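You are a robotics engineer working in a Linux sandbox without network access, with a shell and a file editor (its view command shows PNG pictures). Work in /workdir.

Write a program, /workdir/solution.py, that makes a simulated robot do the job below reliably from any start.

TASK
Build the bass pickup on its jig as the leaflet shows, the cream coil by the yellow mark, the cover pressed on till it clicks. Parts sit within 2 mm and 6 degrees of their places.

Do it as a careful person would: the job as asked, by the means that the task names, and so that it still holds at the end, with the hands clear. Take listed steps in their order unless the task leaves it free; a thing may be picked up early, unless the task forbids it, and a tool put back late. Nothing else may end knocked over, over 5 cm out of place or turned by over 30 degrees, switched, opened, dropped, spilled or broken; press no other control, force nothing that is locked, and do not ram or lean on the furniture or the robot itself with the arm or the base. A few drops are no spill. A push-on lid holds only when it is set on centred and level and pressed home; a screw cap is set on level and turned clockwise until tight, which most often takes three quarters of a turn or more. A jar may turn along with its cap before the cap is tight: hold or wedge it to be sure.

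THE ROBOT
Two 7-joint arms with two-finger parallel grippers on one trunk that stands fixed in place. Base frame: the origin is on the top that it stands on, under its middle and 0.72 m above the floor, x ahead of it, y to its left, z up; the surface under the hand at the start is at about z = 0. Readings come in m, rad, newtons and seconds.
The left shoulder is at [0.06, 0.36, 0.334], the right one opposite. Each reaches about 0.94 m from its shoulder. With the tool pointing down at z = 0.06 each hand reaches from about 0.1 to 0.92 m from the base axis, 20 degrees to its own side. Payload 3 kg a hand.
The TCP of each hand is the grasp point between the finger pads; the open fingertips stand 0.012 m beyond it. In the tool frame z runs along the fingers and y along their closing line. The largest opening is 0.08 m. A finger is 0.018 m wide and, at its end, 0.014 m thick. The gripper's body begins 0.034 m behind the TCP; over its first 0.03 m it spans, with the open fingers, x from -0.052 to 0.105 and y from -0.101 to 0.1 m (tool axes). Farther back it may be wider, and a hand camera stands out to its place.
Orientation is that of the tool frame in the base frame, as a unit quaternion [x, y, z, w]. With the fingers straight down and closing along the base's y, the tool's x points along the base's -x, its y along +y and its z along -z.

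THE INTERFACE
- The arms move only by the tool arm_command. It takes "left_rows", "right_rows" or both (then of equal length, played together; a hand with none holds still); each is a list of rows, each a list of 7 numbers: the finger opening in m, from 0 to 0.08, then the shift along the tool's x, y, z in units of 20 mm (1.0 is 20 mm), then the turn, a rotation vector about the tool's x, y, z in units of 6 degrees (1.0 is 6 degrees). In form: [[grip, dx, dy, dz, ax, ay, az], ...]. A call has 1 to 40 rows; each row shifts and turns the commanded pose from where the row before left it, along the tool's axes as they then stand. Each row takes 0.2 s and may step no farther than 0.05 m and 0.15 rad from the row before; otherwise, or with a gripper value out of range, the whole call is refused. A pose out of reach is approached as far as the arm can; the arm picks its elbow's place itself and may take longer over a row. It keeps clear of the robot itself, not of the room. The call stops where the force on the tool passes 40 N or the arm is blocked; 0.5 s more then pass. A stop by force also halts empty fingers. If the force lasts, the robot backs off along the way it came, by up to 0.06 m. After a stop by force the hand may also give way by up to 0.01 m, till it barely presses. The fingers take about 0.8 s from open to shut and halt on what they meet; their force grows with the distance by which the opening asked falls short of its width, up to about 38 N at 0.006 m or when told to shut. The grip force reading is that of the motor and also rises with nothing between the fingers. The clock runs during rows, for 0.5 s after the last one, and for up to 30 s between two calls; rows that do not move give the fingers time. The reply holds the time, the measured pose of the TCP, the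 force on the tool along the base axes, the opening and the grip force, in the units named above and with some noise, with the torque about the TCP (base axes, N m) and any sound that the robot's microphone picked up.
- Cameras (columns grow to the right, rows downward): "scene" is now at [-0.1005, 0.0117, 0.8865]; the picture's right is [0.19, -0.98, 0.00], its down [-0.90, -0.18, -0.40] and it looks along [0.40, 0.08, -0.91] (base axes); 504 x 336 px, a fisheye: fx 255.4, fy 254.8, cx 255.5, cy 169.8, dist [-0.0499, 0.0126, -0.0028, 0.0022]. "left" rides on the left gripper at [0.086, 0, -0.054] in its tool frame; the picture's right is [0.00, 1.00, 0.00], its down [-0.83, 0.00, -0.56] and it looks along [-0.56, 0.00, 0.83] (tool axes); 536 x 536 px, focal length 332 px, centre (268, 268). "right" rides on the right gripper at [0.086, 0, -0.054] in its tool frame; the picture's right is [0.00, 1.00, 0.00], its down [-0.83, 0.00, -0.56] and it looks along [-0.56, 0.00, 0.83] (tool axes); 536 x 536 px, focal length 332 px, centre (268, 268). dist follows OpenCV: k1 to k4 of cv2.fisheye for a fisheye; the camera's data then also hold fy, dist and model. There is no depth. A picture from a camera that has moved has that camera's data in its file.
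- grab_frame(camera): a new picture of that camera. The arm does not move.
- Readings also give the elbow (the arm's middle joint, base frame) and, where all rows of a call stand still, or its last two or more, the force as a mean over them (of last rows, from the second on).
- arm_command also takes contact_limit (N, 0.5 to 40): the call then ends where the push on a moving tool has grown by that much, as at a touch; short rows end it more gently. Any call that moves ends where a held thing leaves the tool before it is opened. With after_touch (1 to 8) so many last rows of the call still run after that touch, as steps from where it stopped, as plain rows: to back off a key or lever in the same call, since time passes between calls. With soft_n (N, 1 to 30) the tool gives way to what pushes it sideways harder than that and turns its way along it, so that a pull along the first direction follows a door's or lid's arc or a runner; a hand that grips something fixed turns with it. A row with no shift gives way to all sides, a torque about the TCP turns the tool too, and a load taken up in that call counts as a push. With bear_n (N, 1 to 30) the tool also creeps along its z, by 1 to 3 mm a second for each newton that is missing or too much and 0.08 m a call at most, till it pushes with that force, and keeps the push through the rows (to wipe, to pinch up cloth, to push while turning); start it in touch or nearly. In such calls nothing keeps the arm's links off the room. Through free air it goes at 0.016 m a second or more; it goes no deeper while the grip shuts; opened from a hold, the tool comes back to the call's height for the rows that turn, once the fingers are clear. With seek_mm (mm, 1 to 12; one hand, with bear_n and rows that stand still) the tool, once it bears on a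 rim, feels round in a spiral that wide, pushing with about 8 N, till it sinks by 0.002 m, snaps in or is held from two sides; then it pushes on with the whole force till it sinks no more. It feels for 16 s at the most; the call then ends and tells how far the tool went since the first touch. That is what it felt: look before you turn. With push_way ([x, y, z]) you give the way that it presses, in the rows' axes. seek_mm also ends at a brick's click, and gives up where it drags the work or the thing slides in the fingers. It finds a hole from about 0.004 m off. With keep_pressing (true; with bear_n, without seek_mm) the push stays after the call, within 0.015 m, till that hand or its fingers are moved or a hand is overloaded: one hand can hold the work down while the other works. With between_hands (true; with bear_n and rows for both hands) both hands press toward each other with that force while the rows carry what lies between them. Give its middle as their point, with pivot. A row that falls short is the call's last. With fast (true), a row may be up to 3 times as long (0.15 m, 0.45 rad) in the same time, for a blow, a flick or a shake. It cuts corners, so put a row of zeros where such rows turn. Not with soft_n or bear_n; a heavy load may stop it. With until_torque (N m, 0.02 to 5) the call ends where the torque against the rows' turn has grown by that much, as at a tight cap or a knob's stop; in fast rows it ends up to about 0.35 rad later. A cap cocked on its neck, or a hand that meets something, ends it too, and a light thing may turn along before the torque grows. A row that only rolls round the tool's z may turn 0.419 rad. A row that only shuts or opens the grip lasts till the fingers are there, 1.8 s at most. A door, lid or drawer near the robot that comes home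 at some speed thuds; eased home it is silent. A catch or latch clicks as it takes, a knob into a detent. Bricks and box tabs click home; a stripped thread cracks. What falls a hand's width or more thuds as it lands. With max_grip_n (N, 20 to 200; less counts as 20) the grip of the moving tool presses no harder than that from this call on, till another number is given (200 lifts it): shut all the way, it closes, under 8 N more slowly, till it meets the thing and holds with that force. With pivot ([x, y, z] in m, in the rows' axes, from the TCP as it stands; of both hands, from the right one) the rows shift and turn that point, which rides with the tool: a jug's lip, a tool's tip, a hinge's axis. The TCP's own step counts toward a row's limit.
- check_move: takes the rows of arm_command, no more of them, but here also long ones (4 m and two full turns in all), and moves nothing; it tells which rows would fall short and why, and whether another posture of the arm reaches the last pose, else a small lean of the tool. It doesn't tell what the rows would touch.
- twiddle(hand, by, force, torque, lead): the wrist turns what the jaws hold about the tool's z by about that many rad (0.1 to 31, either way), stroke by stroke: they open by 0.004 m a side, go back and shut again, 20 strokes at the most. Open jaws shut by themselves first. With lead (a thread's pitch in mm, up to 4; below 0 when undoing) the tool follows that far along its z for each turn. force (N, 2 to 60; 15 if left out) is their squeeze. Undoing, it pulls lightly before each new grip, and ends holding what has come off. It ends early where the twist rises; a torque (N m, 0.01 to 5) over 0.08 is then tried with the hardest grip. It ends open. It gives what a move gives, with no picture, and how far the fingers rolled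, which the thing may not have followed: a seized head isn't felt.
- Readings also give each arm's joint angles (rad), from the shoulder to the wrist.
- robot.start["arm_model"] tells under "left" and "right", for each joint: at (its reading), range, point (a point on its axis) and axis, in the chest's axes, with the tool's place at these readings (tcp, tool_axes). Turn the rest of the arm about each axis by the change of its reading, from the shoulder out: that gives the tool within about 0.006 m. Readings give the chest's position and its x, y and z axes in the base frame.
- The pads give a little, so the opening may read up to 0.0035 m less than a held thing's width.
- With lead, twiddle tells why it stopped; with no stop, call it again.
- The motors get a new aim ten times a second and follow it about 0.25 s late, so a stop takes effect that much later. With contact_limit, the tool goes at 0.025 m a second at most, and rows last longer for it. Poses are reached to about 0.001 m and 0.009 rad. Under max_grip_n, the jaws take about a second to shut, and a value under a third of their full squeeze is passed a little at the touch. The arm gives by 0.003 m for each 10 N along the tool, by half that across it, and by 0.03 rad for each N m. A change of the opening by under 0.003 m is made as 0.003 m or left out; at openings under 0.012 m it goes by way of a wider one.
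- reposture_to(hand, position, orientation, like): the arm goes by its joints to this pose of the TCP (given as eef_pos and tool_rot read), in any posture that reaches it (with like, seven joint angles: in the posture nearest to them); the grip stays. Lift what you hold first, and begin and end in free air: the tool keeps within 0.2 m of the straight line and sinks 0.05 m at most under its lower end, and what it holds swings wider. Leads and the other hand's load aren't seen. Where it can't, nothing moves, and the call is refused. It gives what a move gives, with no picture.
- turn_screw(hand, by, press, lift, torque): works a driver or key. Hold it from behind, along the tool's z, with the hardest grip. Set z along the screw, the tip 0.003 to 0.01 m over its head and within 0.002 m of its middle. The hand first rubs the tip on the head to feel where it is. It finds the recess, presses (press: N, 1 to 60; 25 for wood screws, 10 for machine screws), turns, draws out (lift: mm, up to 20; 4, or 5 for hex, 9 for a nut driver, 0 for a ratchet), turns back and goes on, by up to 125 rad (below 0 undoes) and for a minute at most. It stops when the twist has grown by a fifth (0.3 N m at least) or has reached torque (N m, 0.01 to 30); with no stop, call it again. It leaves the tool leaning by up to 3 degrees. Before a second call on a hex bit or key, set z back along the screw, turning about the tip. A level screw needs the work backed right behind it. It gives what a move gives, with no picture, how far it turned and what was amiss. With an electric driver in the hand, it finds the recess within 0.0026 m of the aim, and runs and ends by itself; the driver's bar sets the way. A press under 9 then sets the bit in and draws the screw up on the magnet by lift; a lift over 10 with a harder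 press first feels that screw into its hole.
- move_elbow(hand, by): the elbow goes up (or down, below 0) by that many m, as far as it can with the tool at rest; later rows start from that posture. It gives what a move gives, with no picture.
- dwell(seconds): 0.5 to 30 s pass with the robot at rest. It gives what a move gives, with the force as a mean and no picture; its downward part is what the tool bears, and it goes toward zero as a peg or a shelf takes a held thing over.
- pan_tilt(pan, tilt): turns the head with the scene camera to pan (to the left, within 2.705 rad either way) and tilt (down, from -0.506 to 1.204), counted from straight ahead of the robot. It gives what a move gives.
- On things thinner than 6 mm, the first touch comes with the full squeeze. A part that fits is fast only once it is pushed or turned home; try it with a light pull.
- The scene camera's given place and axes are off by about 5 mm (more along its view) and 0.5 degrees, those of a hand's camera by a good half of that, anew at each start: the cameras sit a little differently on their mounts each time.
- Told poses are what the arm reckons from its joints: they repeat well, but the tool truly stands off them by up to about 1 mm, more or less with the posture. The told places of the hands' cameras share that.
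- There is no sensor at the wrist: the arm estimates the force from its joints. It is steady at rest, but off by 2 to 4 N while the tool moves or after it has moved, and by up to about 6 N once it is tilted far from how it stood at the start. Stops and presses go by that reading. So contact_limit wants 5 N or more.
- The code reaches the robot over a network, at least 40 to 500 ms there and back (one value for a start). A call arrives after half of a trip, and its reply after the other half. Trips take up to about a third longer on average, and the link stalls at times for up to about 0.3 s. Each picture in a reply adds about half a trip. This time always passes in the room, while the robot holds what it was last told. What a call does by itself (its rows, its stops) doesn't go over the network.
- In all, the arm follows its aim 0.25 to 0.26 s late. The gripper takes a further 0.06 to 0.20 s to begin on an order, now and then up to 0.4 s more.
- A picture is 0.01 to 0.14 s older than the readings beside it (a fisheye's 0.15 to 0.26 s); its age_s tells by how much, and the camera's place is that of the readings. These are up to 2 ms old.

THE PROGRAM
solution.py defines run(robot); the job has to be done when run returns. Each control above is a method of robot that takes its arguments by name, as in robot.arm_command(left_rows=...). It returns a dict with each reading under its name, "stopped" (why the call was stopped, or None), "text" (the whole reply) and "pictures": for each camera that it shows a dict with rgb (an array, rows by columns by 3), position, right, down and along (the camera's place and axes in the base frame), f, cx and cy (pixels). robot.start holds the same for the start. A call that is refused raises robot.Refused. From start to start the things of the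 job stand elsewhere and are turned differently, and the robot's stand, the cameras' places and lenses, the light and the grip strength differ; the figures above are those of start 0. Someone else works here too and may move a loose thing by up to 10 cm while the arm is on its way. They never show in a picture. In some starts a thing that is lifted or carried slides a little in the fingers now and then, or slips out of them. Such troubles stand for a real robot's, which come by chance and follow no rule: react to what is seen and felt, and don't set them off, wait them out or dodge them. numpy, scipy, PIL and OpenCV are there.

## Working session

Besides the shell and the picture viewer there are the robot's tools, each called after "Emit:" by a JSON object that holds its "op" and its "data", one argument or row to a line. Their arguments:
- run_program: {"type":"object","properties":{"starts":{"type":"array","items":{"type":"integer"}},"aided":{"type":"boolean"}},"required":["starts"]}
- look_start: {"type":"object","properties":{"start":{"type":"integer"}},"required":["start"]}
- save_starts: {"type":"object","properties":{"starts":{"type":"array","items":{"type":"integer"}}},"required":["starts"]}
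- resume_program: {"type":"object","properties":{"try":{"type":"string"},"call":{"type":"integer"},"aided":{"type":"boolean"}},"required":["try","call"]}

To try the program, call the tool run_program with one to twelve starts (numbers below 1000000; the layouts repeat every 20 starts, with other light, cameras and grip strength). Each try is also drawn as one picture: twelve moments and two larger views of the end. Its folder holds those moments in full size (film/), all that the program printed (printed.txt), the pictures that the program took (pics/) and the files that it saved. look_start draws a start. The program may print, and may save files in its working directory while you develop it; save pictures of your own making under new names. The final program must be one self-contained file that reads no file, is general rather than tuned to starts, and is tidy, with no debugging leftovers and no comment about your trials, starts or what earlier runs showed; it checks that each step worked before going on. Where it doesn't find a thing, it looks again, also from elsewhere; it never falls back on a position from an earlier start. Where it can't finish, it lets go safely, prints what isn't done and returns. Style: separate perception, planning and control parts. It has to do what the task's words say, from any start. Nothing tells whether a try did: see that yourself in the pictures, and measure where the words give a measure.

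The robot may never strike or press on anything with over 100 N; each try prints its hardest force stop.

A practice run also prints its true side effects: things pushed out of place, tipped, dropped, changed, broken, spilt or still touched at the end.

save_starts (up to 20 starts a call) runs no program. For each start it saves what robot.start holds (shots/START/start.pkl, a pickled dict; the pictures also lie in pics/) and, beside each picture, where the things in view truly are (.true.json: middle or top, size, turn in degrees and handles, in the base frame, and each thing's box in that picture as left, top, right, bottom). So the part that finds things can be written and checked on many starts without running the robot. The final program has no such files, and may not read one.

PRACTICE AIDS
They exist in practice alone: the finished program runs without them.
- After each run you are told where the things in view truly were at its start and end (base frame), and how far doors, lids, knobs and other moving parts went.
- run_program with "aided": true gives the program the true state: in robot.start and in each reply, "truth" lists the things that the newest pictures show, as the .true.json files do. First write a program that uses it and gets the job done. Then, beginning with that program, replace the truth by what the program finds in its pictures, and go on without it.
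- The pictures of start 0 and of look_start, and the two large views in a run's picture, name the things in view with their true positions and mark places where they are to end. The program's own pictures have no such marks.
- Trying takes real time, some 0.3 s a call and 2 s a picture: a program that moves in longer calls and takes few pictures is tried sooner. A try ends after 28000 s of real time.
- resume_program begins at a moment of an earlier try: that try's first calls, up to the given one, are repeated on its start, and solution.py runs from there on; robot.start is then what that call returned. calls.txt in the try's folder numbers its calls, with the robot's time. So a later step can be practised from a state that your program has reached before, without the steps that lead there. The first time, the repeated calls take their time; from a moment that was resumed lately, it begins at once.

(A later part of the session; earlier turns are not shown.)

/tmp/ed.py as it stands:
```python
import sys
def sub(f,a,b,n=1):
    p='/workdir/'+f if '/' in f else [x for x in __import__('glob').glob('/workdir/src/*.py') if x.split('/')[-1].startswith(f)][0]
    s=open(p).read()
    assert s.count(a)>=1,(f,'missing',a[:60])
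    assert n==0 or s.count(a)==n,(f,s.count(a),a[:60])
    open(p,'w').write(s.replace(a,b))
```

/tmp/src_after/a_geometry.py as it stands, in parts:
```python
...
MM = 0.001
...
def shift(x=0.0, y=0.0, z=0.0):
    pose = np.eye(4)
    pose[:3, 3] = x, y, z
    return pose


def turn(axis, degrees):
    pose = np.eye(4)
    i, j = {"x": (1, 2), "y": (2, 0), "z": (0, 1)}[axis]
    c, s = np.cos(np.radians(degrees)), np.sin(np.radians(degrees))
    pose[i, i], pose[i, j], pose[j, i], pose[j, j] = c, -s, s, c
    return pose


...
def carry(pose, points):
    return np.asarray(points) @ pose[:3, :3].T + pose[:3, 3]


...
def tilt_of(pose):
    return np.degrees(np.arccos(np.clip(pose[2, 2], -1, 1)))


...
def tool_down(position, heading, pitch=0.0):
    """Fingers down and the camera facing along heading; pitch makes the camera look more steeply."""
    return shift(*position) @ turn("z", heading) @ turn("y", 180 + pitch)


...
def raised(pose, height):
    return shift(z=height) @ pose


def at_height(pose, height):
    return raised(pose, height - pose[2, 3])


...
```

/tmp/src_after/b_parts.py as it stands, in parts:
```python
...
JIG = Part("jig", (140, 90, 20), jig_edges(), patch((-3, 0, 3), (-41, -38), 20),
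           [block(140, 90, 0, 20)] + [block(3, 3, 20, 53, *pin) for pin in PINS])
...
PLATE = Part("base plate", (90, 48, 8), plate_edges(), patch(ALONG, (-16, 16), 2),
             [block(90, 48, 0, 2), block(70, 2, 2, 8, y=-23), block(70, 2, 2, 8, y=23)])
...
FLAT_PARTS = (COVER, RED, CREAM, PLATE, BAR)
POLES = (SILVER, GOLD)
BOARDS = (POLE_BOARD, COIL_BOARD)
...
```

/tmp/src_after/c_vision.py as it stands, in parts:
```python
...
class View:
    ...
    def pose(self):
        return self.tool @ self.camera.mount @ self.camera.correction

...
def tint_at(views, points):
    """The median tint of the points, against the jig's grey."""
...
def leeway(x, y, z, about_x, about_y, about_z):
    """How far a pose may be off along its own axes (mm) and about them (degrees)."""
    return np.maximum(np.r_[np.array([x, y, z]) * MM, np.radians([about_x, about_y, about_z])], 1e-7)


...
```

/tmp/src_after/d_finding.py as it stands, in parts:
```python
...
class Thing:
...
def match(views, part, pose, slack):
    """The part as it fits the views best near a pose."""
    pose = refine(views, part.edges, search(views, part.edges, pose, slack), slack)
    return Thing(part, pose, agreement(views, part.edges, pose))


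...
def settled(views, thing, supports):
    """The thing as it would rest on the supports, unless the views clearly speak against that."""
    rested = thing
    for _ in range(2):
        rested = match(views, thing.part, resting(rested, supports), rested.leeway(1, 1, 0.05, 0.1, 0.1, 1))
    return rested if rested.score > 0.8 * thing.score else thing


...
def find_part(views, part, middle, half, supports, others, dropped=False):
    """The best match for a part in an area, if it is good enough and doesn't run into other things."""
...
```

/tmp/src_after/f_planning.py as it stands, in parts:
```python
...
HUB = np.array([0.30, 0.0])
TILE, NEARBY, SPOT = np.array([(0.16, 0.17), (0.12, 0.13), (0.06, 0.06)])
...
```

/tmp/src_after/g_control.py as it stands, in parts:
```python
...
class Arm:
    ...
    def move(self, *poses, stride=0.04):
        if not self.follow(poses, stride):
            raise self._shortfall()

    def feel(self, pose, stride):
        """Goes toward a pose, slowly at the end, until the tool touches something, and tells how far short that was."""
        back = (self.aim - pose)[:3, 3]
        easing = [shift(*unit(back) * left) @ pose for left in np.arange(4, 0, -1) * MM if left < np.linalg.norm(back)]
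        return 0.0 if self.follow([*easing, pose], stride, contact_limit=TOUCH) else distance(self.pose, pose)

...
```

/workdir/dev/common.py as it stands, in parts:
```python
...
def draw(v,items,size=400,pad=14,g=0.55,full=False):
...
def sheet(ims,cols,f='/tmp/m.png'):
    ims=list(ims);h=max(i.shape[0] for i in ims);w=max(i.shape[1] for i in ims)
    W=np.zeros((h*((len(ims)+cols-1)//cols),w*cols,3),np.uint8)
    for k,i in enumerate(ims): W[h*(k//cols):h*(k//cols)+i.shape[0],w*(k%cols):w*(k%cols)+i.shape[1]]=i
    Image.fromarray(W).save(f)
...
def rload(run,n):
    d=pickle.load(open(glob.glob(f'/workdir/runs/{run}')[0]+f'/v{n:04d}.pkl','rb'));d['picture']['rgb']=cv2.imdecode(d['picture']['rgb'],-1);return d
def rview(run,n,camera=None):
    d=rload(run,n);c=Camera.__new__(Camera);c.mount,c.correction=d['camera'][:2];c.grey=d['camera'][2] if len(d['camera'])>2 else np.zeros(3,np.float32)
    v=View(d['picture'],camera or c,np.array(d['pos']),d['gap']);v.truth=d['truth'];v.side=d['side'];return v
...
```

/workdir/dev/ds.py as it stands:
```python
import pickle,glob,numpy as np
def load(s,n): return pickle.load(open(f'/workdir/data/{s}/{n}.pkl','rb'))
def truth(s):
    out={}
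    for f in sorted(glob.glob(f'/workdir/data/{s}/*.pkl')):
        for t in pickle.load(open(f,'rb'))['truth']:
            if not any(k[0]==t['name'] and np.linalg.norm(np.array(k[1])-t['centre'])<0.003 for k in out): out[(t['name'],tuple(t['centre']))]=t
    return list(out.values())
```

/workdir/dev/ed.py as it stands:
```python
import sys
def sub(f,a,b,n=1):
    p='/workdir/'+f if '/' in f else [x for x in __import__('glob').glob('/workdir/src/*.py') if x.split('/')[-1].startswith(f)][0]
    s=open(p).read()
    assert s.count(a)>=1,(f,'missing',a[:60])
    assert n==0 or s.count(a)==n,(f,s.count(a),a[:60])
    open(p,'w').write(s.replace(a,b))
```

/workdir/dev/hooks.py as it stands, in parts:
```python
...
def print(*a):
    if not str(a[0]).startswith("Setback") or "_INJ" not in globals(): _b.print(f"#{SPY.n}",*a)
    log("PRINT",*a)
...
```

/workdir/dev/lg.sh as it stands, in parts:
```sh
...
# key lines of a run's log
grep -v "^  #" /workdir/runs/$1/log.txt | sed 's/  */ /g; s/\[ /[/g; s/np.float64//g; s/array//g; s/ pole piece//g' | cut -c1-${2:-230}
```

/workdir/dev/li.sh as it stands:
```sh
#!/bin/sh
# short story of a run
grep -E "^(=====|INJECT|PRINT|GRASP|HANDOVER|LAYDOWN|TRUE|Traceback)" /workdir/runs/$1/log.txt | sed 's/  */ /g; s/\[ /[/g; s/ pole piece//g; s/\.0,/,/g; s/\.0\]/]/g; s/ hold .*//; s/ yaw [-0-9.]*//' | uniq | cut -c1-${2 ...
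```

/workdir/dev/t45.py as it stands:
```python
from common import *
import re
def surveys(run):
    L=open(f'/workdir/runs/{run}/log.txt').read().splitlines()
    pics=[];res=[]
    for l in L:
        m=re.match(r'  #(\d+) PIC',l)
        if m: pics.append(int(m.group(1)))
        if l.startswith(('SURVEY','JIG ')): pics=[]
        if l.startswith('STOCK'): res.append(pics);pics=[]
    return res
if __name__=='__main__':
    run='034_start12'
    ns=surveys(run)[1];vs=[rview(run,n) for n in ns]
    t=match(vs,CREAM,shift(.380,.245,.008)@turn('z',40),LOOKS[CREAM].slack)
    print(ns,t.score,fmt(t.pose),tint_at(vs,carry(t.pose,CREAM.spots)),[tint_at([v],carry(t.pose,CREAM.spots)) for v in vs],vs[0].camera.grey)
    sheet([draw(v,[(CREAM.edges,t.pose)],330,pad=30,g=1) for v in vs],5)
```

Emit:
{"op": "run_program", "data": {
  "starts": [0,1,3,4,5,8,10,11,13,14,17,19],
  "aided": true
}}

```text
start 0: the program ran to its end; ended at 1339 s after 770 calls; force stops 0; side effects: none; picture: runs/040_start0/film.png
truly, at the start (base frame, m): pickup base plate middle [0.268, 0.339, 0.02], turned -87.0 degrees; ferrite bar middle [0.273, 0.224, 0.019], turned -87.0 degrees; cream coil middle [0.364, 0.311, 0.015], turned -9.0 degrees; red coil middle [0.394, 0.197, 0.015], turned -106.0 degrees; gold pole piece middle [0.353, -0.108, 0.011], turned -53.0 degrees; pickup cover middle [0.306, -0.258, 0.019], turned 121.0 degrees; boom microphone middle [0.48, -0.12, 0.287], turned 90.0 degrees; pedal leaflet middle [0.604, 0.03, 0.133], turned -90.0 degrees; pickup jig middle [0.29, 0.07, 0.027], turned -90.0 degrees; coil board middle [0.31, 0.286, 0.008], turned -87.0 degrees; pole board middle [0.27, -0.165, 0.008], turned -90.0 degrees; pickup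 leaflet middle [0.604, 0.455, 0.133], turned -90.0 degrees
truly, at the end (base frame, m): pickup base plate middle [0.168, 0.052, 0.024], turned 174.0 degrees; ferrite bar middle [0.273, 0.224, 0.019], turned -87.0 degrees; silver pole piece middle [0.331, -0.069, 0.019], turned -80.0 degrees; silver pole piece middle [0.232, -0.255, 0.019], turned 34.0 degrees; silver pole piece middle [0.191, -0.201, 0.005], turned 88.0 degrees; gold pole piece middle [0.353, -0.108, 0.011], turned -53.0 degrees; gold pole piece middle [0.293, -0.139, 0.019], turned -90.0 degrees; gold pole piece middle [0.201, -0.141, 0.011], turned 122.0 degrees; pickup cover middle [0.306, -0.258, 0.019], turned 121.0 degrees; pole board middle [0.27, -0.165, 0.008], turned -90.0 degrees; pedal leaflet middle [0.604, 0.03, 0.133], turned -90.0 degrees
#769 Stopped: no base plate is to be seen anywhere.
#770 Not done: base plate, ferrite bar, cream coil, red coil.

start 1: the program ran to its end; ended at 999 s after 489 calls; force stops 0; side effects: none; picture: runs/040_start1/film.png
truly, at the start (base frame, m): pickup base plate middle [0.265, 0.275, 0.02], turned -90.0 degrees; ferrite bar middle [0.265, 0.16, 0.019], turned -90.0 degrees; cream coil middle [0.398, 0.288, 0.013], turned 123.0 degrees; silver pole piece middle [0.342, -0.29, 0.011], turned 2.0 degrees; red coil middle [0.328, 0.243, 0.015], turned 97.0 degrees; gold pole piece middle [0.308, -0.296, 0.019], turned -67.0 degrees; pickup cover middle [0.27, -0.347, 0.019], turned 0.0 degrees; boom microphone middle [0.48, -0.22, 0.287], turned 90.0 degrees; pedal leaflet middle [0.604, -0.07, 0.133], turned -90.0 degrees; pickup jig middle [0.29, -0.03, 0.027], turned -90.0 degrees; pole board middle [0.27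, -0.265, 0.008], turned -90.0 degrees; coil board middle [0.305, 0.22, 0.008], turned -90.0 degrees
truly, at the end (base frame, m): pickup base plate middle [0.29, -0.03, 0.024], turned -90.0 degrees; ferrite bar middle [0.289, -0.029, 0.025], turned -90.0 degrees; cream coil middle [0.278, -0.03, 0.035], turned -90.0 degrees; red coil middle [0.302, -0.03, 0.035], turned 90.0 degrees; pickup cover middle [0.27, -0.347, 0.019], turned 0.0 degrees; pickup jig middle [0.29, -0.03, 0.027], turned -90.0 degrees; boom microphone middle [0.48, -0.22, 0.287], turned 90.0 degrees; pole board middle [0.27, -0.265, 0.008], turned -90.0 degrees; coil board middle [0.305, 0.22, 0.008], turned -90.0 degrees; pedal leaflet middle [0.604, -0.07, 0.133], turned -90.0 degrees
#489 The pickup is built.

start 3: the program ran to its end; ended at 826 s after 490 calls; force stops 0; side effects: none; picture: runs/040_start3/film.png
truly, at the start (base frame, m): pickup base plate middle [0.265, 0.275, 0.02], turned -90.0 degrees; ferrite bar middle [0.265, 0.16, 0.019], turned -90.0 degrees; cream coil middle [0.397, 0.218, 0.013], turned -22.0 degrees; silver pole piece middle [0.328, -0.282, 0.019], turned -92.0 degrees; red coil middle [0.377, 0.118, 0.015], turned -9.0 degrees; gold pole piece middle [0.299, -0.27, 0.019], turned -89.0 degrees; pickup cover middle [0.278, -0.345, 0.019], turned 1.0 degrees; boom microphone middle [0.48, -0.22, 0.287], turned 90.0 degrees; pedal leaflet middle [0.604, -0.07, 0.133], turned -90.0 degrees; pickup jig middle [0.29, -0.03, 0.027], turned -90.0 degrees; pole board middle [0.276, -0.263, 0.008], turned -89.0 degrees; coil board middle [0.305, 0.22, 0.008], turned -90.0 degrees; pickup leaflet middle [0.604, 0.355, 0.133], turned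 -90.0 degrees
truly, at the end (base frame, m): pickup base plate middle [0.291, -0.03, 0.024], turned -90.0 degrees; cream coil middle [0.278, -0.029, 0.035], turned -90.0 degrees; red coil middle [0.302, -0.03, 0.035], turned -90.0 degrees; pickup cover middle [0.278, -0.345, 0.019], turned 1.0 degrees; pickup jig middle [0.29, -0.03, 0.027], turned -90.0 degrees; pole board middle [0.276, -0.263, 0.008], turned -89.0 degrees; boom microphone middle [0.48, -0.22, 0.287], turned 90.0 degrees; coil board middle [0.305, 0.22, 0.008], turned -90.0 degrees; pedal leaflet middle [0.604, -0.07, 0.133], turned -90.0 degrees
#490 The pickup is built.

start 4: the program ran to its end; ended at 883 s after 510 calls; force stops 0; side effects: none; picture: runs/040_start4/film.png
truly, at the start (base frame, m): pickup base plate middle [0.265, 0.375, 0.02], turned -90.0 degrees; ferrite bar middle [0.265, 0.26, 0.019], turned -90.0 degrees; cream coil middle [0.394, 0.326, 0.014], turned -17.0 degrees; red coil middle [0.371, 0.177, 0.007], turned 4.0 degrees; pickup cover middle [0.257, -0.248, 0.019], turned -23.0 degrees; boom microphone middle [0.48, -0.12, 0.287], turned 90.0 degrees; pedal leaflet middle [0.604, 0.03, 0.133], turned -90.0 degrees; pickup leaflet middle [0.596, 0.46, 0.133], turned -90.0 degrees; pickup jig middle [0.29, 0.07, 0.027], turned -90.0 degrees; coil board middle [0.305, 0.32, 0.008], turned -90.0 degrees
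truly, at the end (base frame, m): pickup base plate middle [0.29, 0.071, 0.024], turned -90.0 degrees; cream coil middle [0.278, 0.07, 0.035], turned -90.0 degrees; silver pole piece middle [0.275, -0.037, 0.011], turned -4.0 degrees; silver pole piece middle [0.331, -0.072, 0.019], turned 115.0 degrees; red coil middle [0.303, 0.07, 0.035], turned -90.0 degrees; pickup cover middle [0.257, -0.248, 0.019], turned -23.0 degrees; pickup jig middle [0.29, 0.07, 0.027], turned -90.0 degrees; boom microphone middle [0.48, -0.12, 0.287], turned 90.0 degrees; pole board middle [0.27, -0.165, 0.008], turned -90.0 degrees; coil board middle [0.305, 0.32, 0.008], turned -90.0 degrees; pedal leaflet middle [0.604, 0.03, 0.133], turned -90.0 degrees; pickup leaflet middle [0.596, 0.46, 0.133], turned -90.0 degrees
#510 The pickup is built.

start 5: the program ran to its end; ended at 817 s after 498 calls; force stops 0; side effects: none; picture: runs/040_start5/film.png
truly, at the start (base frame, m): pickup base plate middle [0.265, 0.375, 0.02], turned -90.0 degrees; ferrite bar middle [0.265, 0.26, 0.019], turned -90.0 degrees; cream coil middle [0.375, 0.32, 0.015], turned 154.0 degrees; red coil middle [0.379, 0.205, 0.015], turned 114.0 degrees; gold pole piece middle [0.354, -0.1, 0.011], turned 7.0 degrees; pickup cover middle [0.209, -0.274, 0.017], turned -157.0 degrees; boom microphone middle [0.48, -0.12, 0.287], turned 90.0 degrees; pedal leaflet middle [0.604, 0.03, 0.133], turned -90.0 degrees; pickup jig middle [0.29, 0.07, 0.027], turned -90.0 degrees; coil board middle [0.305, 0.32, 0.008], turned -90.0 degrees
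truly, at the end (base frame, m): pickup base plate middle [0.29, 0.07, 0.024], turned -90.0 degrees; ferrite bar middle [0.29, 0.07, 0.025], turned -90.0 degrees; cream coil middle [0.278, 0.07, 0.035], turned 90.0 degrees; silver pole piece middle [0.353, -0.067, 0.011], turned 12.0 degrees; red coil middle [0.302, 0.071, 0.035], turned 90.0 degrees; gold pole piece middle [0.31, -0.028, 0.005], turned 0.0 degrees; gold pole piece middle [0.354, -0.1, 0.011], turned 7.0 degrees; pickup cover middle [0.209, -0.274, 0.017], turned -157.0 degrees; pickup jig middle [0.29, 0.07, 0.027], turned -90.0 degrees; boom microphone middle [0.48, -0.12, 0.287], turned 90.0 degrees; pole board middle [0.27, -0.165, 0.008], turned -90.0 degrees; coil board middle [0.305, 0.32, 0.008], turned -90.0 degrees; pedal leaflet middle [0.604, 0.03, 0.133], turned -90.0 degrees; pickup leaflet middle [0.604, 0.455, 0.133], turned -90.0 degrees
#498 The pickup is built.

start 8: the program ran to its end; ended at 862 s after 521 calls; force stops 0; side effects: none; picture: runs/040_start8/film.png
truly, at the start (base frame, m): pickup base plate middle [0.267, 0.377, 0.02], turned -90.0 degrees; ferrite bar middle [0.266, 0.262, 0.019], turned -90.0 degrees; cream coil middle [0.395, 0.367, 0.014], turned 37.0 degrees; red coil middle [0.373, 0.196, 0.014], turned -123.0 degrees; gold pole piece middle [0.342, -0.101, 0.011], turned 12.0 degrees; pickup cover middle [0.27, -0.247, 0.019], turned 0.0 degrees; boom microphone middle [0.48, -0.12, 0.287], turned 90.0 degrees; pedal leaflet middle [0.604, 0.03, 0.133], turned -90.0 degrees; pickup jig middle [0.29, 0.07, 0.027], turned -90.0 degrees; coil board middle [0.306, 0.321, 0.008], turned -90.0 degrees; pole board middle [0.27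, -0.165, 0.008], turned -90.0 degrees; pickup leaflet middle [0.604, 0.455, 0.133], turned -90.0 degrees
truly, at the end (base frame, m): pickup base plate middle [0.29, 0.071, 0.024], turned -90.0 degrees; ferrite bar middle [0.29, 0.071, 0.025], turned -90.0 degrees; cream coil middle [0.278, 0.07, 0.035], turned 91.0 degrees; red coil middle [0.302, 0.07, 0.035], turned 90.0 degrees; pickup cover middle [0.27, -0.247, 0.019], turned 0.0 degrees; pickup jig middle [0.29, 0.07, 0.027], turned -90.0 degrees; boom microphone middle [0.48, -0.12, 0.287], turned 90.0 degrees; pole board middle [0.27, -0.165, 0.008], turned -90.0 degrees; coil board middle [0.306, 0.321, 0.008], turned -90.0 degrees; pedal leaflet middle [0.604, 0.03, 0.133], turned -90.0 degrees; pickup leaflet middle [0.604, 0.455, 0.133], turned -90.0 degrees
#521 The pickup is built.

start 10: the program ran to its end; ended at 824 s after 433 calls; force stops 1, the hardest at 40 N; side effects: none; picture: runs/040_start10/film.png
truly, at the start (base frame, m): pickup base plate middle [0.26, 0.306, 0.02], turned -82.0 degrees; ferrite bar middle [0.277, 0.192, 0.019], turned -82.0 degrees; cream coil middle [0.398, 0.305, 0.013], turned -23.0 degrees; red coil middle [0.327, 0.161, 0.015], turned 86.0 degrees; pickup cover middle [0.27, -0.297, 0.019], turned 0.0 degrees; pedal leaflet middle [0.604, -0.02, 0.133], turned -90.0 degrees; boom microphone middle [0.48, -0.17, 0.287], turned 90.0 degrees; pickup jig middle [0.29, 0.02, 0.027], turned -90.0 degrees; coil board middle [0.308, 0.258, 0.008], turned -82.0 degrees; pole board middle [0.27, -0.215, 0.008], turned -90.0 degrees; pickup leaflet middle [0.598, 0.409, 0.133], turned -91.0 degrees
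truly, at the end (base frame, m): pickup base plate middle [0.29, 0.021, 0.024], turned 90.0 degrees; ferrite bar middle [0.29, 0.02, 0.025], turned -90.0 degrees; cream coil middle [0.279, 0.021, 0.035], turned -90.0 degrees; silver pole piece middle [0.355, -0.122, 0.011], turned -8.0 degrees; red coil middle [0.302, 0.02, 0.035], turned 90.0 degrees; gold pole piece middle [0.317, -0.136, 0.019], turned -178.0 degrees; pickup cover middle [0.27, -0.297, 0.019], turned 0.0 degrees; pickup jig middle [0.29, 0.02, 0.027], turned -90.0 degrees; coil board middle [0.308, 0.258, 0.008], turned -82.0 degrees; boom microphone middle [0.48, -0.17, 0.287], turned 90.0 degrees; pole board middle [0.27, -0.215, 0.008], turned -90.0 degrees; pedal leaflet middle [0.604, -0.02, 0.133], turned -90.0 degrees
#433 The pickup is built.

start 11: the program ran to its end; ended at 756 s after 420 calls; force stops 1, the hardest at 40 N; side effects: none; picture: runs/040_start11/film.png
truly, at the start (base frame, m): pickup base plate middle [0.226, 0.292, 0.02], turned -83.0 degrees; ferrite bar middle [0.239, 0.178, 0.019], turned -83.0 degrees; cream coil middle [0.31, 0.305, 0.015], turned -83.0 degrees; red coil middle [0.346, 0.16, 0.015], turned -69.0 degrees; pickup cover middle [0.253, -0.314, 0.019], turned 41.0 degrees; boom microphone middle [0.43, -0.17, 0.287], turned 90.0 degrees; pedal leaflet middle [0.554, -0.02, 0.133], turned -90.0 degrees; pickup jig middle [0.24, 0.02, 0.027], turned -90.0 degrees; coil board middle [0.272, 0.242, 0.008], turned -83.0 degrees; pole board middle [0.22, -0.215, 0.008], turned -90.0 degrees
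truly, at the end (base frame, m): pickup base plate middle [0.24, 0.02, 0.024], turned -90.0 degrees; ferrite bar middle [0.239, 0.019, 0.025], turned -90.0 degrees; cream coil middle [0.228, 0.021, 0.035], turned 90.0 degrees; silver pole piece middle [0.312, -0.235, 0.011], turned 12.0 degrees; silver pole piece middle [0.232, -0.083, 0.011], turned 19.0 degrees; silver pole piece middle [0.198, -0.189, 0.019], turned -90.0 degrees; silver pole piece middle [0.178, -0.266, 0.019], turned 88.0 degrees; red coil middle [0.252, 0.02, 0.035], turned -90.0 degrees; gold pole piece middle [0.277, -0.104, 0.019], turned 156.0 degrees; gold pole piece middle [0.279, -0.183, 0.019], turned -13.0 degrees; gold pole piece middle [0.243, -0.189, 0.019], turned -90.0 degrees; gold pole piece middle [0.173, -0.183, 0.019], turned 166.0 degrees; pickup cover middle [0.253, -0.314, 0.019], turned 41.0 degrees; pickup jig middle [0.24, 0.02, 0.027], turned -90.0 degrees; coil board middle [0.272, 0.242, 0.008], turned -83.0 degrees; boom microphone middle [0.43, -0.17, 0.287], turned 90.0 degrees
#420 The pickup is built.

start 13: the program ran to its end; ended at 897 s after 455 calls; force stops 0; side effects: none; picture: runs/040_start13/film.png
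truly, at the start (base frame, m): pickup base plate middle [0.265, 0.275, 0.02], turned -90.0 degrees; ferrite bar middle [0.265, 0.16, 0.019], turned -90.0 degrees; cream coil middle [0.325, 0.289, 0.015], turned 103.0 degrees; red coil middle [0.364, 0.098, 0.014], turned -42.0 degrees; pickup cover middle [0.27, -0.347, 0.019], turned 0.0 degrees; pedal leaflet middle [0.604, -0.07, 0.133], turned -90.0 degrees; boom microphone middle [0.48, -0.22, 0.287], turned 90.0 degrees; pickup jig middle [0.29, -0.03, 0.027], turned -90.0 degrees; coil board middle [0.305, 0.22, 0.008], turned -90.0 degrees; pickup leaflet middle [0.604, 0.355, 0.133], turned -90.0 degrees; pole board middle [0.27, -0.265, 0.008], turned -90.0 degrees
truly, at the end (base frame, m): pickup base plate middle [0.29, -0.03, 0.024], turned 90.0 degrees; ferrite bar middle [0.29, -0.03, 0.025], turned -89.0 degrees; cream coil middle [0.279, -0.029, 0.035], turned 90.0 degrees; silver pole piece middle [0.3, -0.136, 0.011], turned -55.0 degrees; red coil middle [0.302, -0.03, 0.035], turned -90.0 degrees; gold pole piece middle [0.362, -0.131, 0.011], turned 21.0 degrees; pickup cover middle [0.27, -0.347, 0.019], turned 0.0 degrees; pickup jig middle [0.29, -0.03, 0.027], turned -90.0 degrees; boom microphone middle [0.48, -0.22, 0.287], turned 90.0 degrees; pole board middle [0.27, -0.265, 0.008], turned -90.0 degrees; coil board middle [0.305, 0.22, 0.008], turned -90.0 degrees; pedal leaflet middle [0.604, -0.07, 0.133], turned -90.0 degrees
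#455 The pickup is built.

start 14: the program ran to its end; ended at 914 s after 521 calls; force stops 0; side effects: none; picture: runs/040_start14/film.png
truly, at the start (base frame, m): pickup base plate middle [0.265, 0.375, 0.02], turned -90.0 degrees; ferrite bar middle [0.265, 0.26, 0.019], turned -90.0 degrees; cream coil middle [0.402, 0.309, 0.011], turned -85.0 degrees; red coil middle [0.331, 0.176, 0.007], turned -172.0 degrees; pickup cover middle [0.317, -0.262, 0.017], turned 70.0 degrees; boom microphone middle [0.48, -0.12, 0.287], turned 90.0 degrees; pedal leaflet middle [0.604, 0.03, 0.133], turned -90.0 degrees; pickup jig middle [0.29, 0.07, 0.027], turned -90.0 degrees; coil board middle [0.305, 0.32, 0.008], turned -90.0 degrees; pickup leaflet middle [0.604, 0.455, 0.133], turned -90.0 degrees
truly, at the end (base frame, m): pickup base plate middle [0.29, 0.071, 0.024], turned -90.0 degrees; ferrite bar middle [0.289, 0.072, 0.025], turned -92.0 degrees; cream coil middle [0.278, 0.07, 0.035], turned -90.0 degrees; red coil middle [0.302, 0.07, 0.035], turned -90.0 degrees; gold pole piece middle [0.28, -0.03, 0.005], turned 180.0 degrees; pickup cover middle [0.317, -0.262, 0.017], turned 70.0 degrees; pickup jig middle [0.29, 0.07, 0.027], turned -90.0 degrees; pole board middle [0.27, -0.165, 0.008], turned -90.0 degrees; coil board middle [0.305, 0.32, 0.008], turned -90.0 degrees; pedal leaflet middle [0.604, 0.03, 0.133], turned -90.0 degrees; pickup leaflet middle [0.604, 0.455, 0.133], turned -90.0 degrees
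#521 The pickup is built.

start 17: the program ran to its end; ended at 810 s after 470 calls; force stops 0; side effects: none; picture: runs/040_start17/film.png
truly, at the start (base frame, m): pickup base plate middle [0.252, 0.302, 0.02], turned -75.0 degrees; ferrite bar middle [0.281, 0.19, 0.019], turned -75.0 degrees; cream coil middle [0.352, 0.307, 0.015], turned 12.0 degrees; red coil middle [0.396, 0.242, 0.015], turned 67.0 degrees; pickup cover middle [0.225, -0.304, 0.019], turned 120.0 degrees; boom microphone middle [0.48, -0.17, 0.287], turned 90.0 degrees; pedal leaflet middle [0.604, -0.02, 0.133], turned -90.0 degrees; pickup jig middle [0.29, 0.02, 0.027], turned -90.0 degrees; pole board middle [0.27, -0.215, 0.008], turned -90.0 degrees; coil board middle [0.305, 0.259, 0.008], turned -75.0 degrees; pickup leaflet middle [0.604, 0.405, 0.133], turned -90.0 degrees
truly, at the end (base frame, m): pickup base plate middle [0.29, 0.02, 0.024], turned 90.0 degrees; cream coil middle [0.277, 0.02, 0.035], turned 90.0 degrees; silver pole piece middle [0.244, -0.079, 0.005], turned -179.0 degrees; red coil middle [0.302, 0.02, 0.035], turned 90.0 degrees; gold pole piece middle [0.324, -0.1, 0.019], turned -155.0 degrees; pickup cover middle [0.225, -0.304, 0.019], turned 120.0 degrees; pickup jig middle [0.29, 0.02, 0.027], turned -90.0 degrees; coil board middle [0.305, 0.259, 0.008], turned -75.0 degrees; pole board middle [0.27, -0.215, 0.008], turned -90.0 degrees; pedal leaflet middle [0.604, -0.02, 0.133], turned -90.0 degrees
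#470 The pickup is built.

start 19: the program ran to its end; ended at 837 s after 441 calls; force stops 0; side effects: none; picture: runs/040_start19/film.png
truly, at the start (base frame, m): pickup base plate middle [0.264, 0.361, 0.02], turned -93.0 degrees; ferrite bar middle [0.259, 0.246, 0.019], turned -93.0 degrees; cream coil middle [0.349, 0.36, 0.015], turned -93.0 degrees; red coil middle [0.392, 0.224, 0.012], turned -83.0 degrees; gold pole piece middle [0.363, -0.104, 0.011], turned 179.0 degrees; pickup cover middle [0.205, -0.237, 0.019], turned -28.0 degrees; boom microphone middle [0.48, -0.12, 0.287], turned 90.0 degrees; pedal leaflet middle [0.604, 0.03, 0.133], turned -90.0 degrees; pickup jig middle [0.29, 0.07, 0.027], turned -90.0 degrees; coil board middle [0.302, 0.305, 0.008], turned -93.0 degrees; pickup leaflet middle [0.604, 0.455, 0.133], turned -90.0 degrees; pole board middle [0.27, -0.165, 0.008], turned -90.0 degrees
truly, at the end (base frame, m): pickup base plate middle [0.29, 0.07, 0.024], turned -90.0 degrees; cream coil middle [0.278, 0.071, 0.035], turned -89.0 degrees; red coil middle [0.302, 0.07, 0.035], turned -90.0 degrees; pickup cover middle [0.205, -0.237, 0.019], turned -28.0 degrees; pickup jig middle [0.29, 0.07, 0.027], turned -90.0 degrees; coil board middle [0.302, 0.305, 0.008], turned -93.0 degrees; boom microphone middle [0.48, -0.12, 0.287], turned 90.0 degrees; pole board middle [0.27, -0.165, 0.008], turned -90.0 degrees; pedal leaflet middle [0.604, 0.03, 0.133], turned -90.0 degrees; pickup leaflet middle [0.604, 0.455, 0.133], turned -90.0 degrees
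#441 The pickup is built.
```

```bash
cd /workdir; sh dev/li.sh 040_start0 | head -20; for s in 1 3 4 5 8 10 11 13 14 17 19; do echo "== $s"; sh dev/li.sh 040_start$s 130 | awk '/INJECT flip/{f=1} /===== ferrite/{f=0} f' | grep -v "INJECT\|HANDOVER\|LAYDOWN\|slipped" ; done; paste -d'#' /tmp/r_a.txt <(cut -d'|' -f2 /tmp/r_b.txt) | awk -F'[|#]' '$2!=$3'; wc -l /tmp/r_?.txt
```

```text
===== base plate [0. 0. 20.]
GRASP right base plate [268.1 338. 15.9] s0.66 err [0.1 -1. -0.1] tilt 0.0/0 to the jig cost 0.7 open 62.0 pitch 0
INJECT flip
HANDOVER
LAYDOWN
PRINT Setback: the base plate slipped out of the fingers.
TRUE []
GRASP right base plate [164.7 60.3 8.3] s0.68 to the other hand cost 1.0 open 62.0 pitch 0
PRINT Setback: the base plate slipped out of the fingers.
TRUE [([168, 52, 24], 174, 95)]
PRINT Stopped: no base plate is to be seen anywhere.
PRINT Not done: base plate, ferrite bar, cream coil, red coil.
== 1
TRUE []
GRASP left base plate [4.206e+02 -1.000e-01 7.600e+00] s0.74 to the other hand cost 1.0 open 62.0 pitch 0
== 3
TRUE [([154, -1, 4], -180, 180)]
GRASP left base plate [153.6 -0.6 8. ] s0.64 err [-0.4 0.4 0. ] tilt 180.0/180 to the other hand cost 1.8 open 62.0 pitch 0
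== 4
TRUE [([426, 0, 4], 180, 180)]
GRASP left base plate [4.243e+02 -4.000e-01 8.900e+00] s0.69 err [-1.7 -0.4 0.9] tilt 180.0/180 to the other hand cost 1.0 open 62
== 5
TRUE [([415, -1, 4], -180, 180)]
TRUE [([414, -71, 4], -180, 180)]
PRINT Setback: the base plate is not where it was.
GRASP left base plate [413.6 -70.6 8.2] s0.65 err [-0.4 0.4 0.2] tilt 180.0/180 to the other hand cost 1.3 open 62.0 pitch 0
== 8
TRUE [([416, 0, 4], 180, 180)]
GRASP left base plate [4.157e+02 -4.000e-01 8.200e+00] s0.62 err [-0.3 -0.4 0.2] tilt 180.0/180 to the other hand cost 1.0 open 62
== 10
TRUE []
GRASP left base plate [163.5 -0.9 8.3] s0.71 to the other hand cost 1.7 open 62.0 pitch 0
== 11
PRINT Setback: the right arm did not get where it was sent.
TRUE [([360, -59, 4], -180, 0)]
GRASP right base plate [3.596e+02 -5.890e+01 1.000e-01] s0.64 err [-0.4 0.1 0.1] tilt 0.0/0 to the jig cost 1.0 open 62.0 pitch 0
== 13
TRUE [([164, -1, 4], -180, 180)]
GRASP left base plate [164.5 -0.4 8. ] s0.60 err [0.5 0.6 0. ] tilt 180.0/180 to the other hand cost 1.7 open 62.0 pitch 0
== 14
TRUE []
GRASP left base plate [414.8 -0.6 7.8] s0.67 to the other hand cost 1.0 open 62.0 pitch 0
== 17
TRUE [([164, 0, 4], -180, 180)]
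GRASP left base plate [164.3 -0.2 8.4] s0.74 err [0.3 -0.2 0.4] tilt 180.0/180 to the other hand cost 1.7 open 62.0 pitch 0
== 19
TRUE [([425, -5, 4], -179, 180)]
GRASP left base plate [424.2 -5.4 8.2] s0.61 err [-0.8 -0.4 0.2] tilt 180.0/180 to the other hand cost 1.0 open 62.0 pitch 0
034_start0 1096 cream coil 180 | 0.82 d1 t2 y-0# 0.81 d1 t0 y-0
034_start0 1124 cream coil 180 | 0.82 d1 t1 y-0# 0.82 d1 t0 y-0
034_start3 299 cream coil 0 | 0.73 d2 t1 y-0# 0.72 d2 t1 y-0
036_start14 285 red coil 90 | 0.38 d11 t90 y-3# 0.58 d1 t90 y-0
036_start15 299 cream coil 0 | 0.81 d0 t2 y0# 0.81 d1 t1 y0
036_start15 921 cover 0 | 0.75 d1 t0 y0# 0.76 d1 t0 y0
036_start16 464 cream coil 0 | 0.75 d1 t0 y-0# 0.75 d1 t1 y-0
036_start2 272 red coil 0 | 0.89 d2 t0 y0# 0.89 d1 t1 y0
037_start13 405 red coil 83 | 0.71 d1 t83 y0# 0.70 d1 t97 y0
037_start19 273 cream coil 0 | 0.83 d2 t3 y1# 0.83 d2 t2 y1
037_start19 307 cream coil 0 | 0.86 d1 t2 y0# 0.86 d1 t1 y0
 106 /tmp/r_a.txt
 106 /tmp/r_b.txt
 212 total
```

```bash
cd /workdir && n=$(grep -n "to the other hand" runs/040_start0/log.txt | head -1 | cut -d: -f1); sed -n "$((n-8)),$((n+16))p" runs/040_start0/log.txt | sed 's/  */ /g; s/ silver\[[^s]*s[0-9.]*//g; s/ gold p\[[^s]*s[0-9.]*//g; s/ q \[[^]]*\]//' | cut -c1-220; echo; for s in 10 11; do echo == $s; grep -B7 -A3 "passed its limit" runs/040_start$s/log.txt | grep -v "PIC\|check" | sed 's/  */ /g; s/ q \[[^]]*\]//' | cut -c1-200; done; for s in 1 3 4 5 8 10 11 13 14 17 19; do sh dev/li.sh 040_start$s 130 | grep -A4 "GRASP.*coil.*to the table" | sed "s/^/$s: /"; done; grep None /tmp/r_b.txt; awk '{for(i=1;i<=NF;i++) if($i ~ /^d[0-9]+$/ && substr($i,2)+0>4) print}' /tmp/r_b.txt
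```

```text
 #167 check every row is in reach
 #168 arm_c r t=332.3 [163.7 60.3 94.9] F [-0.54, 0.19, 0.23] gap 62.0 0.1 e [-0.0, 0.1, -0.1, 0.0, 0.1, 0.1]
 #170 PIC right
SECOND True 0.6 [-0.92 -0.22 -0.27 -0. 0. -0.09] 
 #171 arm_c r t=337.7 [164.9 60.2 42. ] F [0.2, 0.6, -1.0] gap 62.0 0.1 {'contact_limit': 8.0} e [0.3, 0.2, -0.8, 0.0, 0.1, 0.2]
 #173 PIC right
SECOND True 0.63 [-0.1 0.3 -0.05 0. 0. -0.06] 
 #174 arm_c r t=342.8 [164.7 60. 13.1] F [0.0, -0.1, -1.1] gap 62.0 0.1 {'contact_limit': 8.0} e [-0.0, -0.3, -0.1, -0.1, -0.2, -0.2]
GRASP right base plate [164.7 60.3 8.3] s0.68 to the other hand cost 1.0 open 62.0 pitch 0 hold [ 0. 0. 12.] head -180
 #175 arm_c r t=344.9 [164.7 59.9 13.1] F [-0.18, -0.25, -0.94] gap 47.2 38.3 e [-0.0, -0.4, -0.1, -0.1, -0.2, -0.2]
 #176 arm_c r t=346.8 [165.1 59.8 95.5] F [-0.6, 0.2, -2.3] gap 32.0 0.0 stopped in row 5 (right hand): the held thing left the tool; the commanded pose is now the 
PRINT Setback: the base plate slipped out of the fingers.
SURVEY (array([0.1649, 0.0599]), array([0.12, 0.13]))
 #177 check every row is in reach
 #178 arm_c r t=350.8 [164.7 60.5 157. ] F [-1.04, 1.43, -1.17] gap 79.9 0.0 e [-0.2, 0.6, 0.0, 0.3, 0.3, -0.1]
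 #180 PIC right
 #181 check every row is in reach
 #182 arm_c r t=356.4 [164.8 58.8 157. ] F [-0.31, 0.83, -0.07] gap 79.9 0.1 e [-0.1, -1.1, 0.0, 0.1, -0.4, 0.2]
 #184 PIC right
 #185 check every row is in reach
 #186 arm_c r t=363.2 [165.2 58.8 157.2] F [-0.4, -1.1, -0.9] gap 79.9 0.1 e [0.3, -0.9, 0.2, 0.3, -0.2, -0.1]
 #187 arm_c r t=365.2 [165.3 58.8 157.1] F [-0.93, -0.11, -1.01] gap 79.9 0.1 e [0.4, -1.1, 0.1, 0.0, -0.3, 0.0]
 #189 PIC right
 #190 check every row is in reach
 #191 arm_c r t=370.8 [164.7 140. 157.1] F [-0.59, 1.13, -0.56] gap 79.9 0.1 e [-0.2, 0.1, 0.1, -0.4, -0.1, -0.0]

== 10
 #133 arm_c l t=267.1 [329.2 17.9 220.7] F [-2.3, 0.4, 2.1] gap 47.4 39.8 e [-0.4, 0.0, -0.5, 0.4, -0.1, -0.1]
LAYDOWN
 #134 repos l t=270.1 [329.6 18. 220.9] F [-0.8, 0.7, -0.4] gap 47.4 39.7 e [0.0, 0.1, -0.3, -0.1, 0.1, -0.1]
 #135 arm_c l t=271.1 [329.7 18. 221.2] F [-0.75, 0.75, -0.4] gap 47.4 39.6 e [0.1, 0.1, 0.0, -0.1, 0.1, -0.1]
 #137 arm_c l t=275.0 [179.6 -0.6 57.9] F [-3.7, 1.3, 1.8] gap 47.4 40.0 e [-0.4, -0.6, 0.2, 0.0, -0.1, 0.1]
 #138 arm_c l t=279.4 [180.3 -0.5 13.5] F [-1.3, 0.7, 6.4] gap 47.4 39.4 {'contact_limit': 8.0} e [0.3, -0.5, 1.8, 0.0, 0.2, 0.0]
 #139 arm_c l t=280.7 [180.1 -0.4 12.2] F [-1.77, 1.78, 7.88] gap 59.2 0.1 stopped in row 2 (left hand): the force on the tool passed its limit at 40 N (the readings stops so far: 1, the hardest at 40
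 #140 arm_c l t=282.5 [180.1 0.5 94.7] F [-1.8, 0.8, 0.1] gap 59.2 0.1 stops so far: 1, the hardest at 40 N e [0.0, 0.9, -0.3, 0.0, 0.0, 0.0]
PRINT Setback: the base plate slipped out of the fingers.
SURVEY (array([ 0.1636, -0.0005]), array([0.12, 0.13]))
== 11
 #107 arm_c r t=192.4 [228.3 269.6 94.2] F [1.1, 0.5, -1.3] gap 46.8 34.2 e [-0.5, -0.3, -0.8, -0.0, -0.2, -0.2]
INJECT flip
HANDOVER
 #109 arm_c r t=195.2 [281. 29.3 168.7] F [-1.28, 0.57, -1.76] gap 46.8 33.6 e [1.0, -0.7, -1.3, 0.1, -0.4, -0.0]
 #110 repos r t=196.7 [280.2 29.8 169.5] F [0.1, 2.2, -2.2] gap 46.8 33.6 e [0.2, -0.2, -0.5, 0.2, 0.1, -0.0]
 #111 reposture_to REFUSED it found no way there; nothing moved
 #112 arm_c r t=200.2 [314. 8.2 192. ] F [0.7, -1.1, -3.0] gap 46.8 33.7 stopped in row 12 (right hand): the force on the tool passed its limit at 40 N (the readin the right forearm leant on something
 #113 arm_c r t=203.5 [313.7 8.8 190.9] F [1.2, 0.6, -1.3] gap 46.8 33.4 the right forearm leant on something, up to 44 N | hardest press of base, trunk or arm so far: 55 N | stops so far: 1, the hard
PRINT Setback: the right arm did not get where it was sent.
LAYDOWN
3: GRASP right cream coil [419.9 221.3 16.2] s0.67 err [1.7 -1.6 0.8] tilt 84.7/85 to the table cost 3.5 open 27.0 pitch 0
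3: LAYDOWN
3: TRUE [([423, 1, 7], -180, 0)]
3: GRASP right cream coil [423.3 0.5 0.5] s0.85 err [0.3 -0.5 -0. ] tilt 0.1/0 to the jig cost 1.0 open 37.5 pitch 0
3: ===== red coil [0. 12. 28.]
4: GRASP right red coil [305.2 80.5 27.7] s0.82 err [-0.7 0.4 -0.8] tilt 0.4/0 to the table cost 20.8 open 26.2 pitch 16
4: LAYDOWN
4: TRUE [([154, 60, 7], 180, 0)]
4: GRASP right red coil [153.2 60.3 -0.3] s0.83 err [-0.8 0.3 -0.8] tilt 0.0/0 to the jig cost 1.0 open 37.5 pitch 0
4: PRINT The pickup is built.
8: GRASP right cream coil [214.9 64.2 11.6] s0.68 err [0.4 -0.9 -0.4] tilt 90.0/90 to the table cost 3.0 open 27.0 pitch 0
8: LAYDOWN
8: TRUE []
8: GRASP right cream coil [4.205e+02 9.030e+01 4.000e-01] s0.87 to the jig cost 1.0 open 37.5 pitch 0
8: ===== red coil [0. 12. 28.]
8: --
8: GRASP right red coil [354.5 101.8 0.9] s0.87 err [-0.5 0.8 0.4] tilt 0.0/0 to the table cost 18.9 open 26.2 pitch 0
8: LAYDOWN
8: TRUE [([426, -1, 7], -1, 0)]
8: GRASP right red coil [4.255e+02 -2.000e-01 1.000e-01] s0.90 err [-0.5 0.8 -0.4] tilt 0.0/0 to the jig cost 1.0 open 37.5 pitch 0
8: INJECT red coil 5
10: GRASP right cream coil [278.7 31.6 40.4] s0.75 err [-0.3 -0.9 -0.3] tilt 36.6/37 to the table cost 5.4 open 37.5 pitch 0
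10: LAYDOWN
10: TRUE [([421, -7, 7], -90, 0)]
10: GRASP right cream coil [4.215e+02 -7.800e+00 1.000e-01] s0.87 err [0.5 -0.8 -0.4] tilt 0.0/0 to the jig cost 0.0 open 37.5 pitch 0
10: ===== red coil [0. 12. 28.]
11: GRASP right cream coil [292.8 98.9 16.7] s0.73 err [-0.3 -1.5 -0. ] tilt 88.0/92 to the table cost 3.3 open 27.0 pitch 0
11: LAYDOWN
11: TRUE [([362, 0, 7], 179, 180)]
11: GRASP right cream coil [361.7 -0. 0.6] s0.83 err [-0.2 -0. 0.1] tilt 0.1/180 to the jig cost 1.0 open 37.5 pitch 0
11: ===== red coil [0. 12. 28.]
14: GRASP right cream coil [399.4 308.4 4.8] s0.60 err [0.2 -0.5 -0.4] tilt 26.0/26 to the table cost 7.1 open 32.7 pitch 0
14: LAYDOWN
14: TRUE [([419, 1, 7], -90, 0)]
14: GRASP right cream coil [4.19e+02 -1.00e-01 2.00e-01] s0.85 err [-0. -1.1 -0.3] tilt 0.0/0 to the jig cost 0.0 open 37.5 pitch 0
14: INJECT cream coil 0
17: GRASP right red coil [323.9 65. 23.2] s0.87 err [-0.9 -1.1 -0.6] tilt 19.6/21 to the table cost 6.1 open 37.5 pitch 0
17: LAYDOWN
17: TRUE [([422, -18, 7], 90, 0)]
17: GRASP right red coil [4.216e+02 -1.850e+01 -4.000e-01] s0.91 err [-0.4 -0.5 -0.9] tilt 0.0/0 to the jig cost 0.0 open 37.5 pitch 0
17: PRINT The pickup is built.
19: GRASP right red coil [390.1 223.7 6.2] s0.83 err [0.1 -0.4 0.4] tilt 17.8/18 to the table cost 5.1 open 37.5 pitch 0
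19: LAYDOWN
19: TRUE [([421, 1, 7], -90, 0)]
19: GRASP right red coil [4.215e+02 8.000e-01 -4.000e-01] s0.90 err [0.5 -0.2 -0.9] tilt 0.0/0 to the jig cost 0.0 open 37.5 pitch 0
19: INJECT red coil 0
037_start7 390 red coil 72 | None
```

```bash
cd /workdir/dev && cat > e_.py <<'E'
from ed import sub
sub('h','''                arm.feel(raised(spot, -MM), stride=0.003)
                arm.aim = arm.pose
''','''                arm.feel(raised(spot, -MM), stride=0.003)
                arm.move(at_height(arm.aim, arm.pose[2, 3] + 0.7 * MM))
''')
sub('f','''    ahead, height, pitch = (0.0, 0.125, -45) if part in POLES else (0.03, 0.195, -90)
    return tool_down([*HUB + [ahead, 0], height], 90 * kinematics.inward, pitch)
''','''    if part in POLES:
        return tool_down([*HUB, 0.125], 90 * kinematics.inward, -45)
    return tool_down([*HUB + [0.025, 0.045], 0.195], 90 * kinematics.inward - 14, -90)
''')
E
python e_.py
cat > t58.py <<'E'
from common import *
from t45 import surveys
P={p.name:p for p in FLAT_PARTS+BOARDS+POLES}
run='040_start0'
st=pickle.load(open(f'/workdir/runs/{run}/state0.pkl','rb'))
sup=[Thing(JIG,st['jig'])]+[Thing(P[n],p,sc) for n,p,sc in st['loose'] if P[n] in BOARDS]
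c=np.array([.168,.052,.024]);ims=[]
for ns in [n for n in surveys(run) if n and n[0]>176]:
    if sum(any('plate' in t['name'] for t in rload(run,n)['truth'] or []) for n in ns)<2: continue
    vs=[rview(run,n) for n in ns]
    ts=[match(vs,PLATE,shift(*c)@turn('z',174)@turn('x',r)@shift(z=-.004),leeway(3,1.5,1.5,4,2,2)) for r in (95,-95)]
    print(ns[0],[(round(t.score,2),tint_at(vs,carry(t.pose,PLATE.spots))) for t in ts])
    t=max(ts,key=lambda t:t.score);ims+=[draw(v,[(PLATE.edges,t.pose)],330,pad=40,g=.8) for v in vs[:5]]
    s=settled(vs,t,sup);print('  settled',round(s.score,2),((carry(s.pose,[0,0,.004])-c)*1000).round(1),round(tilt_of(s.pose)))
    f=find_part(vs,PLATE,c[:2]+.01,NEARBY,sup,[],True)
    print('  found',f and (round(f.score,2),((carry(f.pose,[0,0,.004])-c)*1000).round(1),round(tilt_of(f.pose))),flush=True)
    if len(ims)>14: break
sheet(ims[:5],5)
E
python t58.py | sed 's/np.float64//g; s/, dtype=float32//g'
```

```text
180 [((0.16), array([0.15, 0.33, 0.6 ])), ((0.27), array([0.15, 0.41, 0.6 ]))]
  settled 0.27 [ 0.1 -1.4 -0.9] 98
  found None
205 [((0.19), array([0.06, 0.35, 0.59])), ((0.27), array([0.11, 0.39, 0.6 ]))]
  settled 0.27 [-0.3 -1.4 -1.5] 98
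  found None
222 [((0.27), array([0.33, 0.3 , 0.48])), ((0.44), array([0.39, 0.31, 0.54]))]
  settled 0.44 [ 0.3  0.3 -0.8] 95
  found ((0.46), array([ 0.3,  0.3, -0.9]), 95)
246 [((0.29), array([0.08, 0.42, 0.55])), ((0.38), array([0.1 , 0.37, 0.54]))]
  settled 0.38 [ 0.2 -0.  -0.3] 95
  found ((0.34), array([-0.2,  1.7,  8.6]), 86)
```

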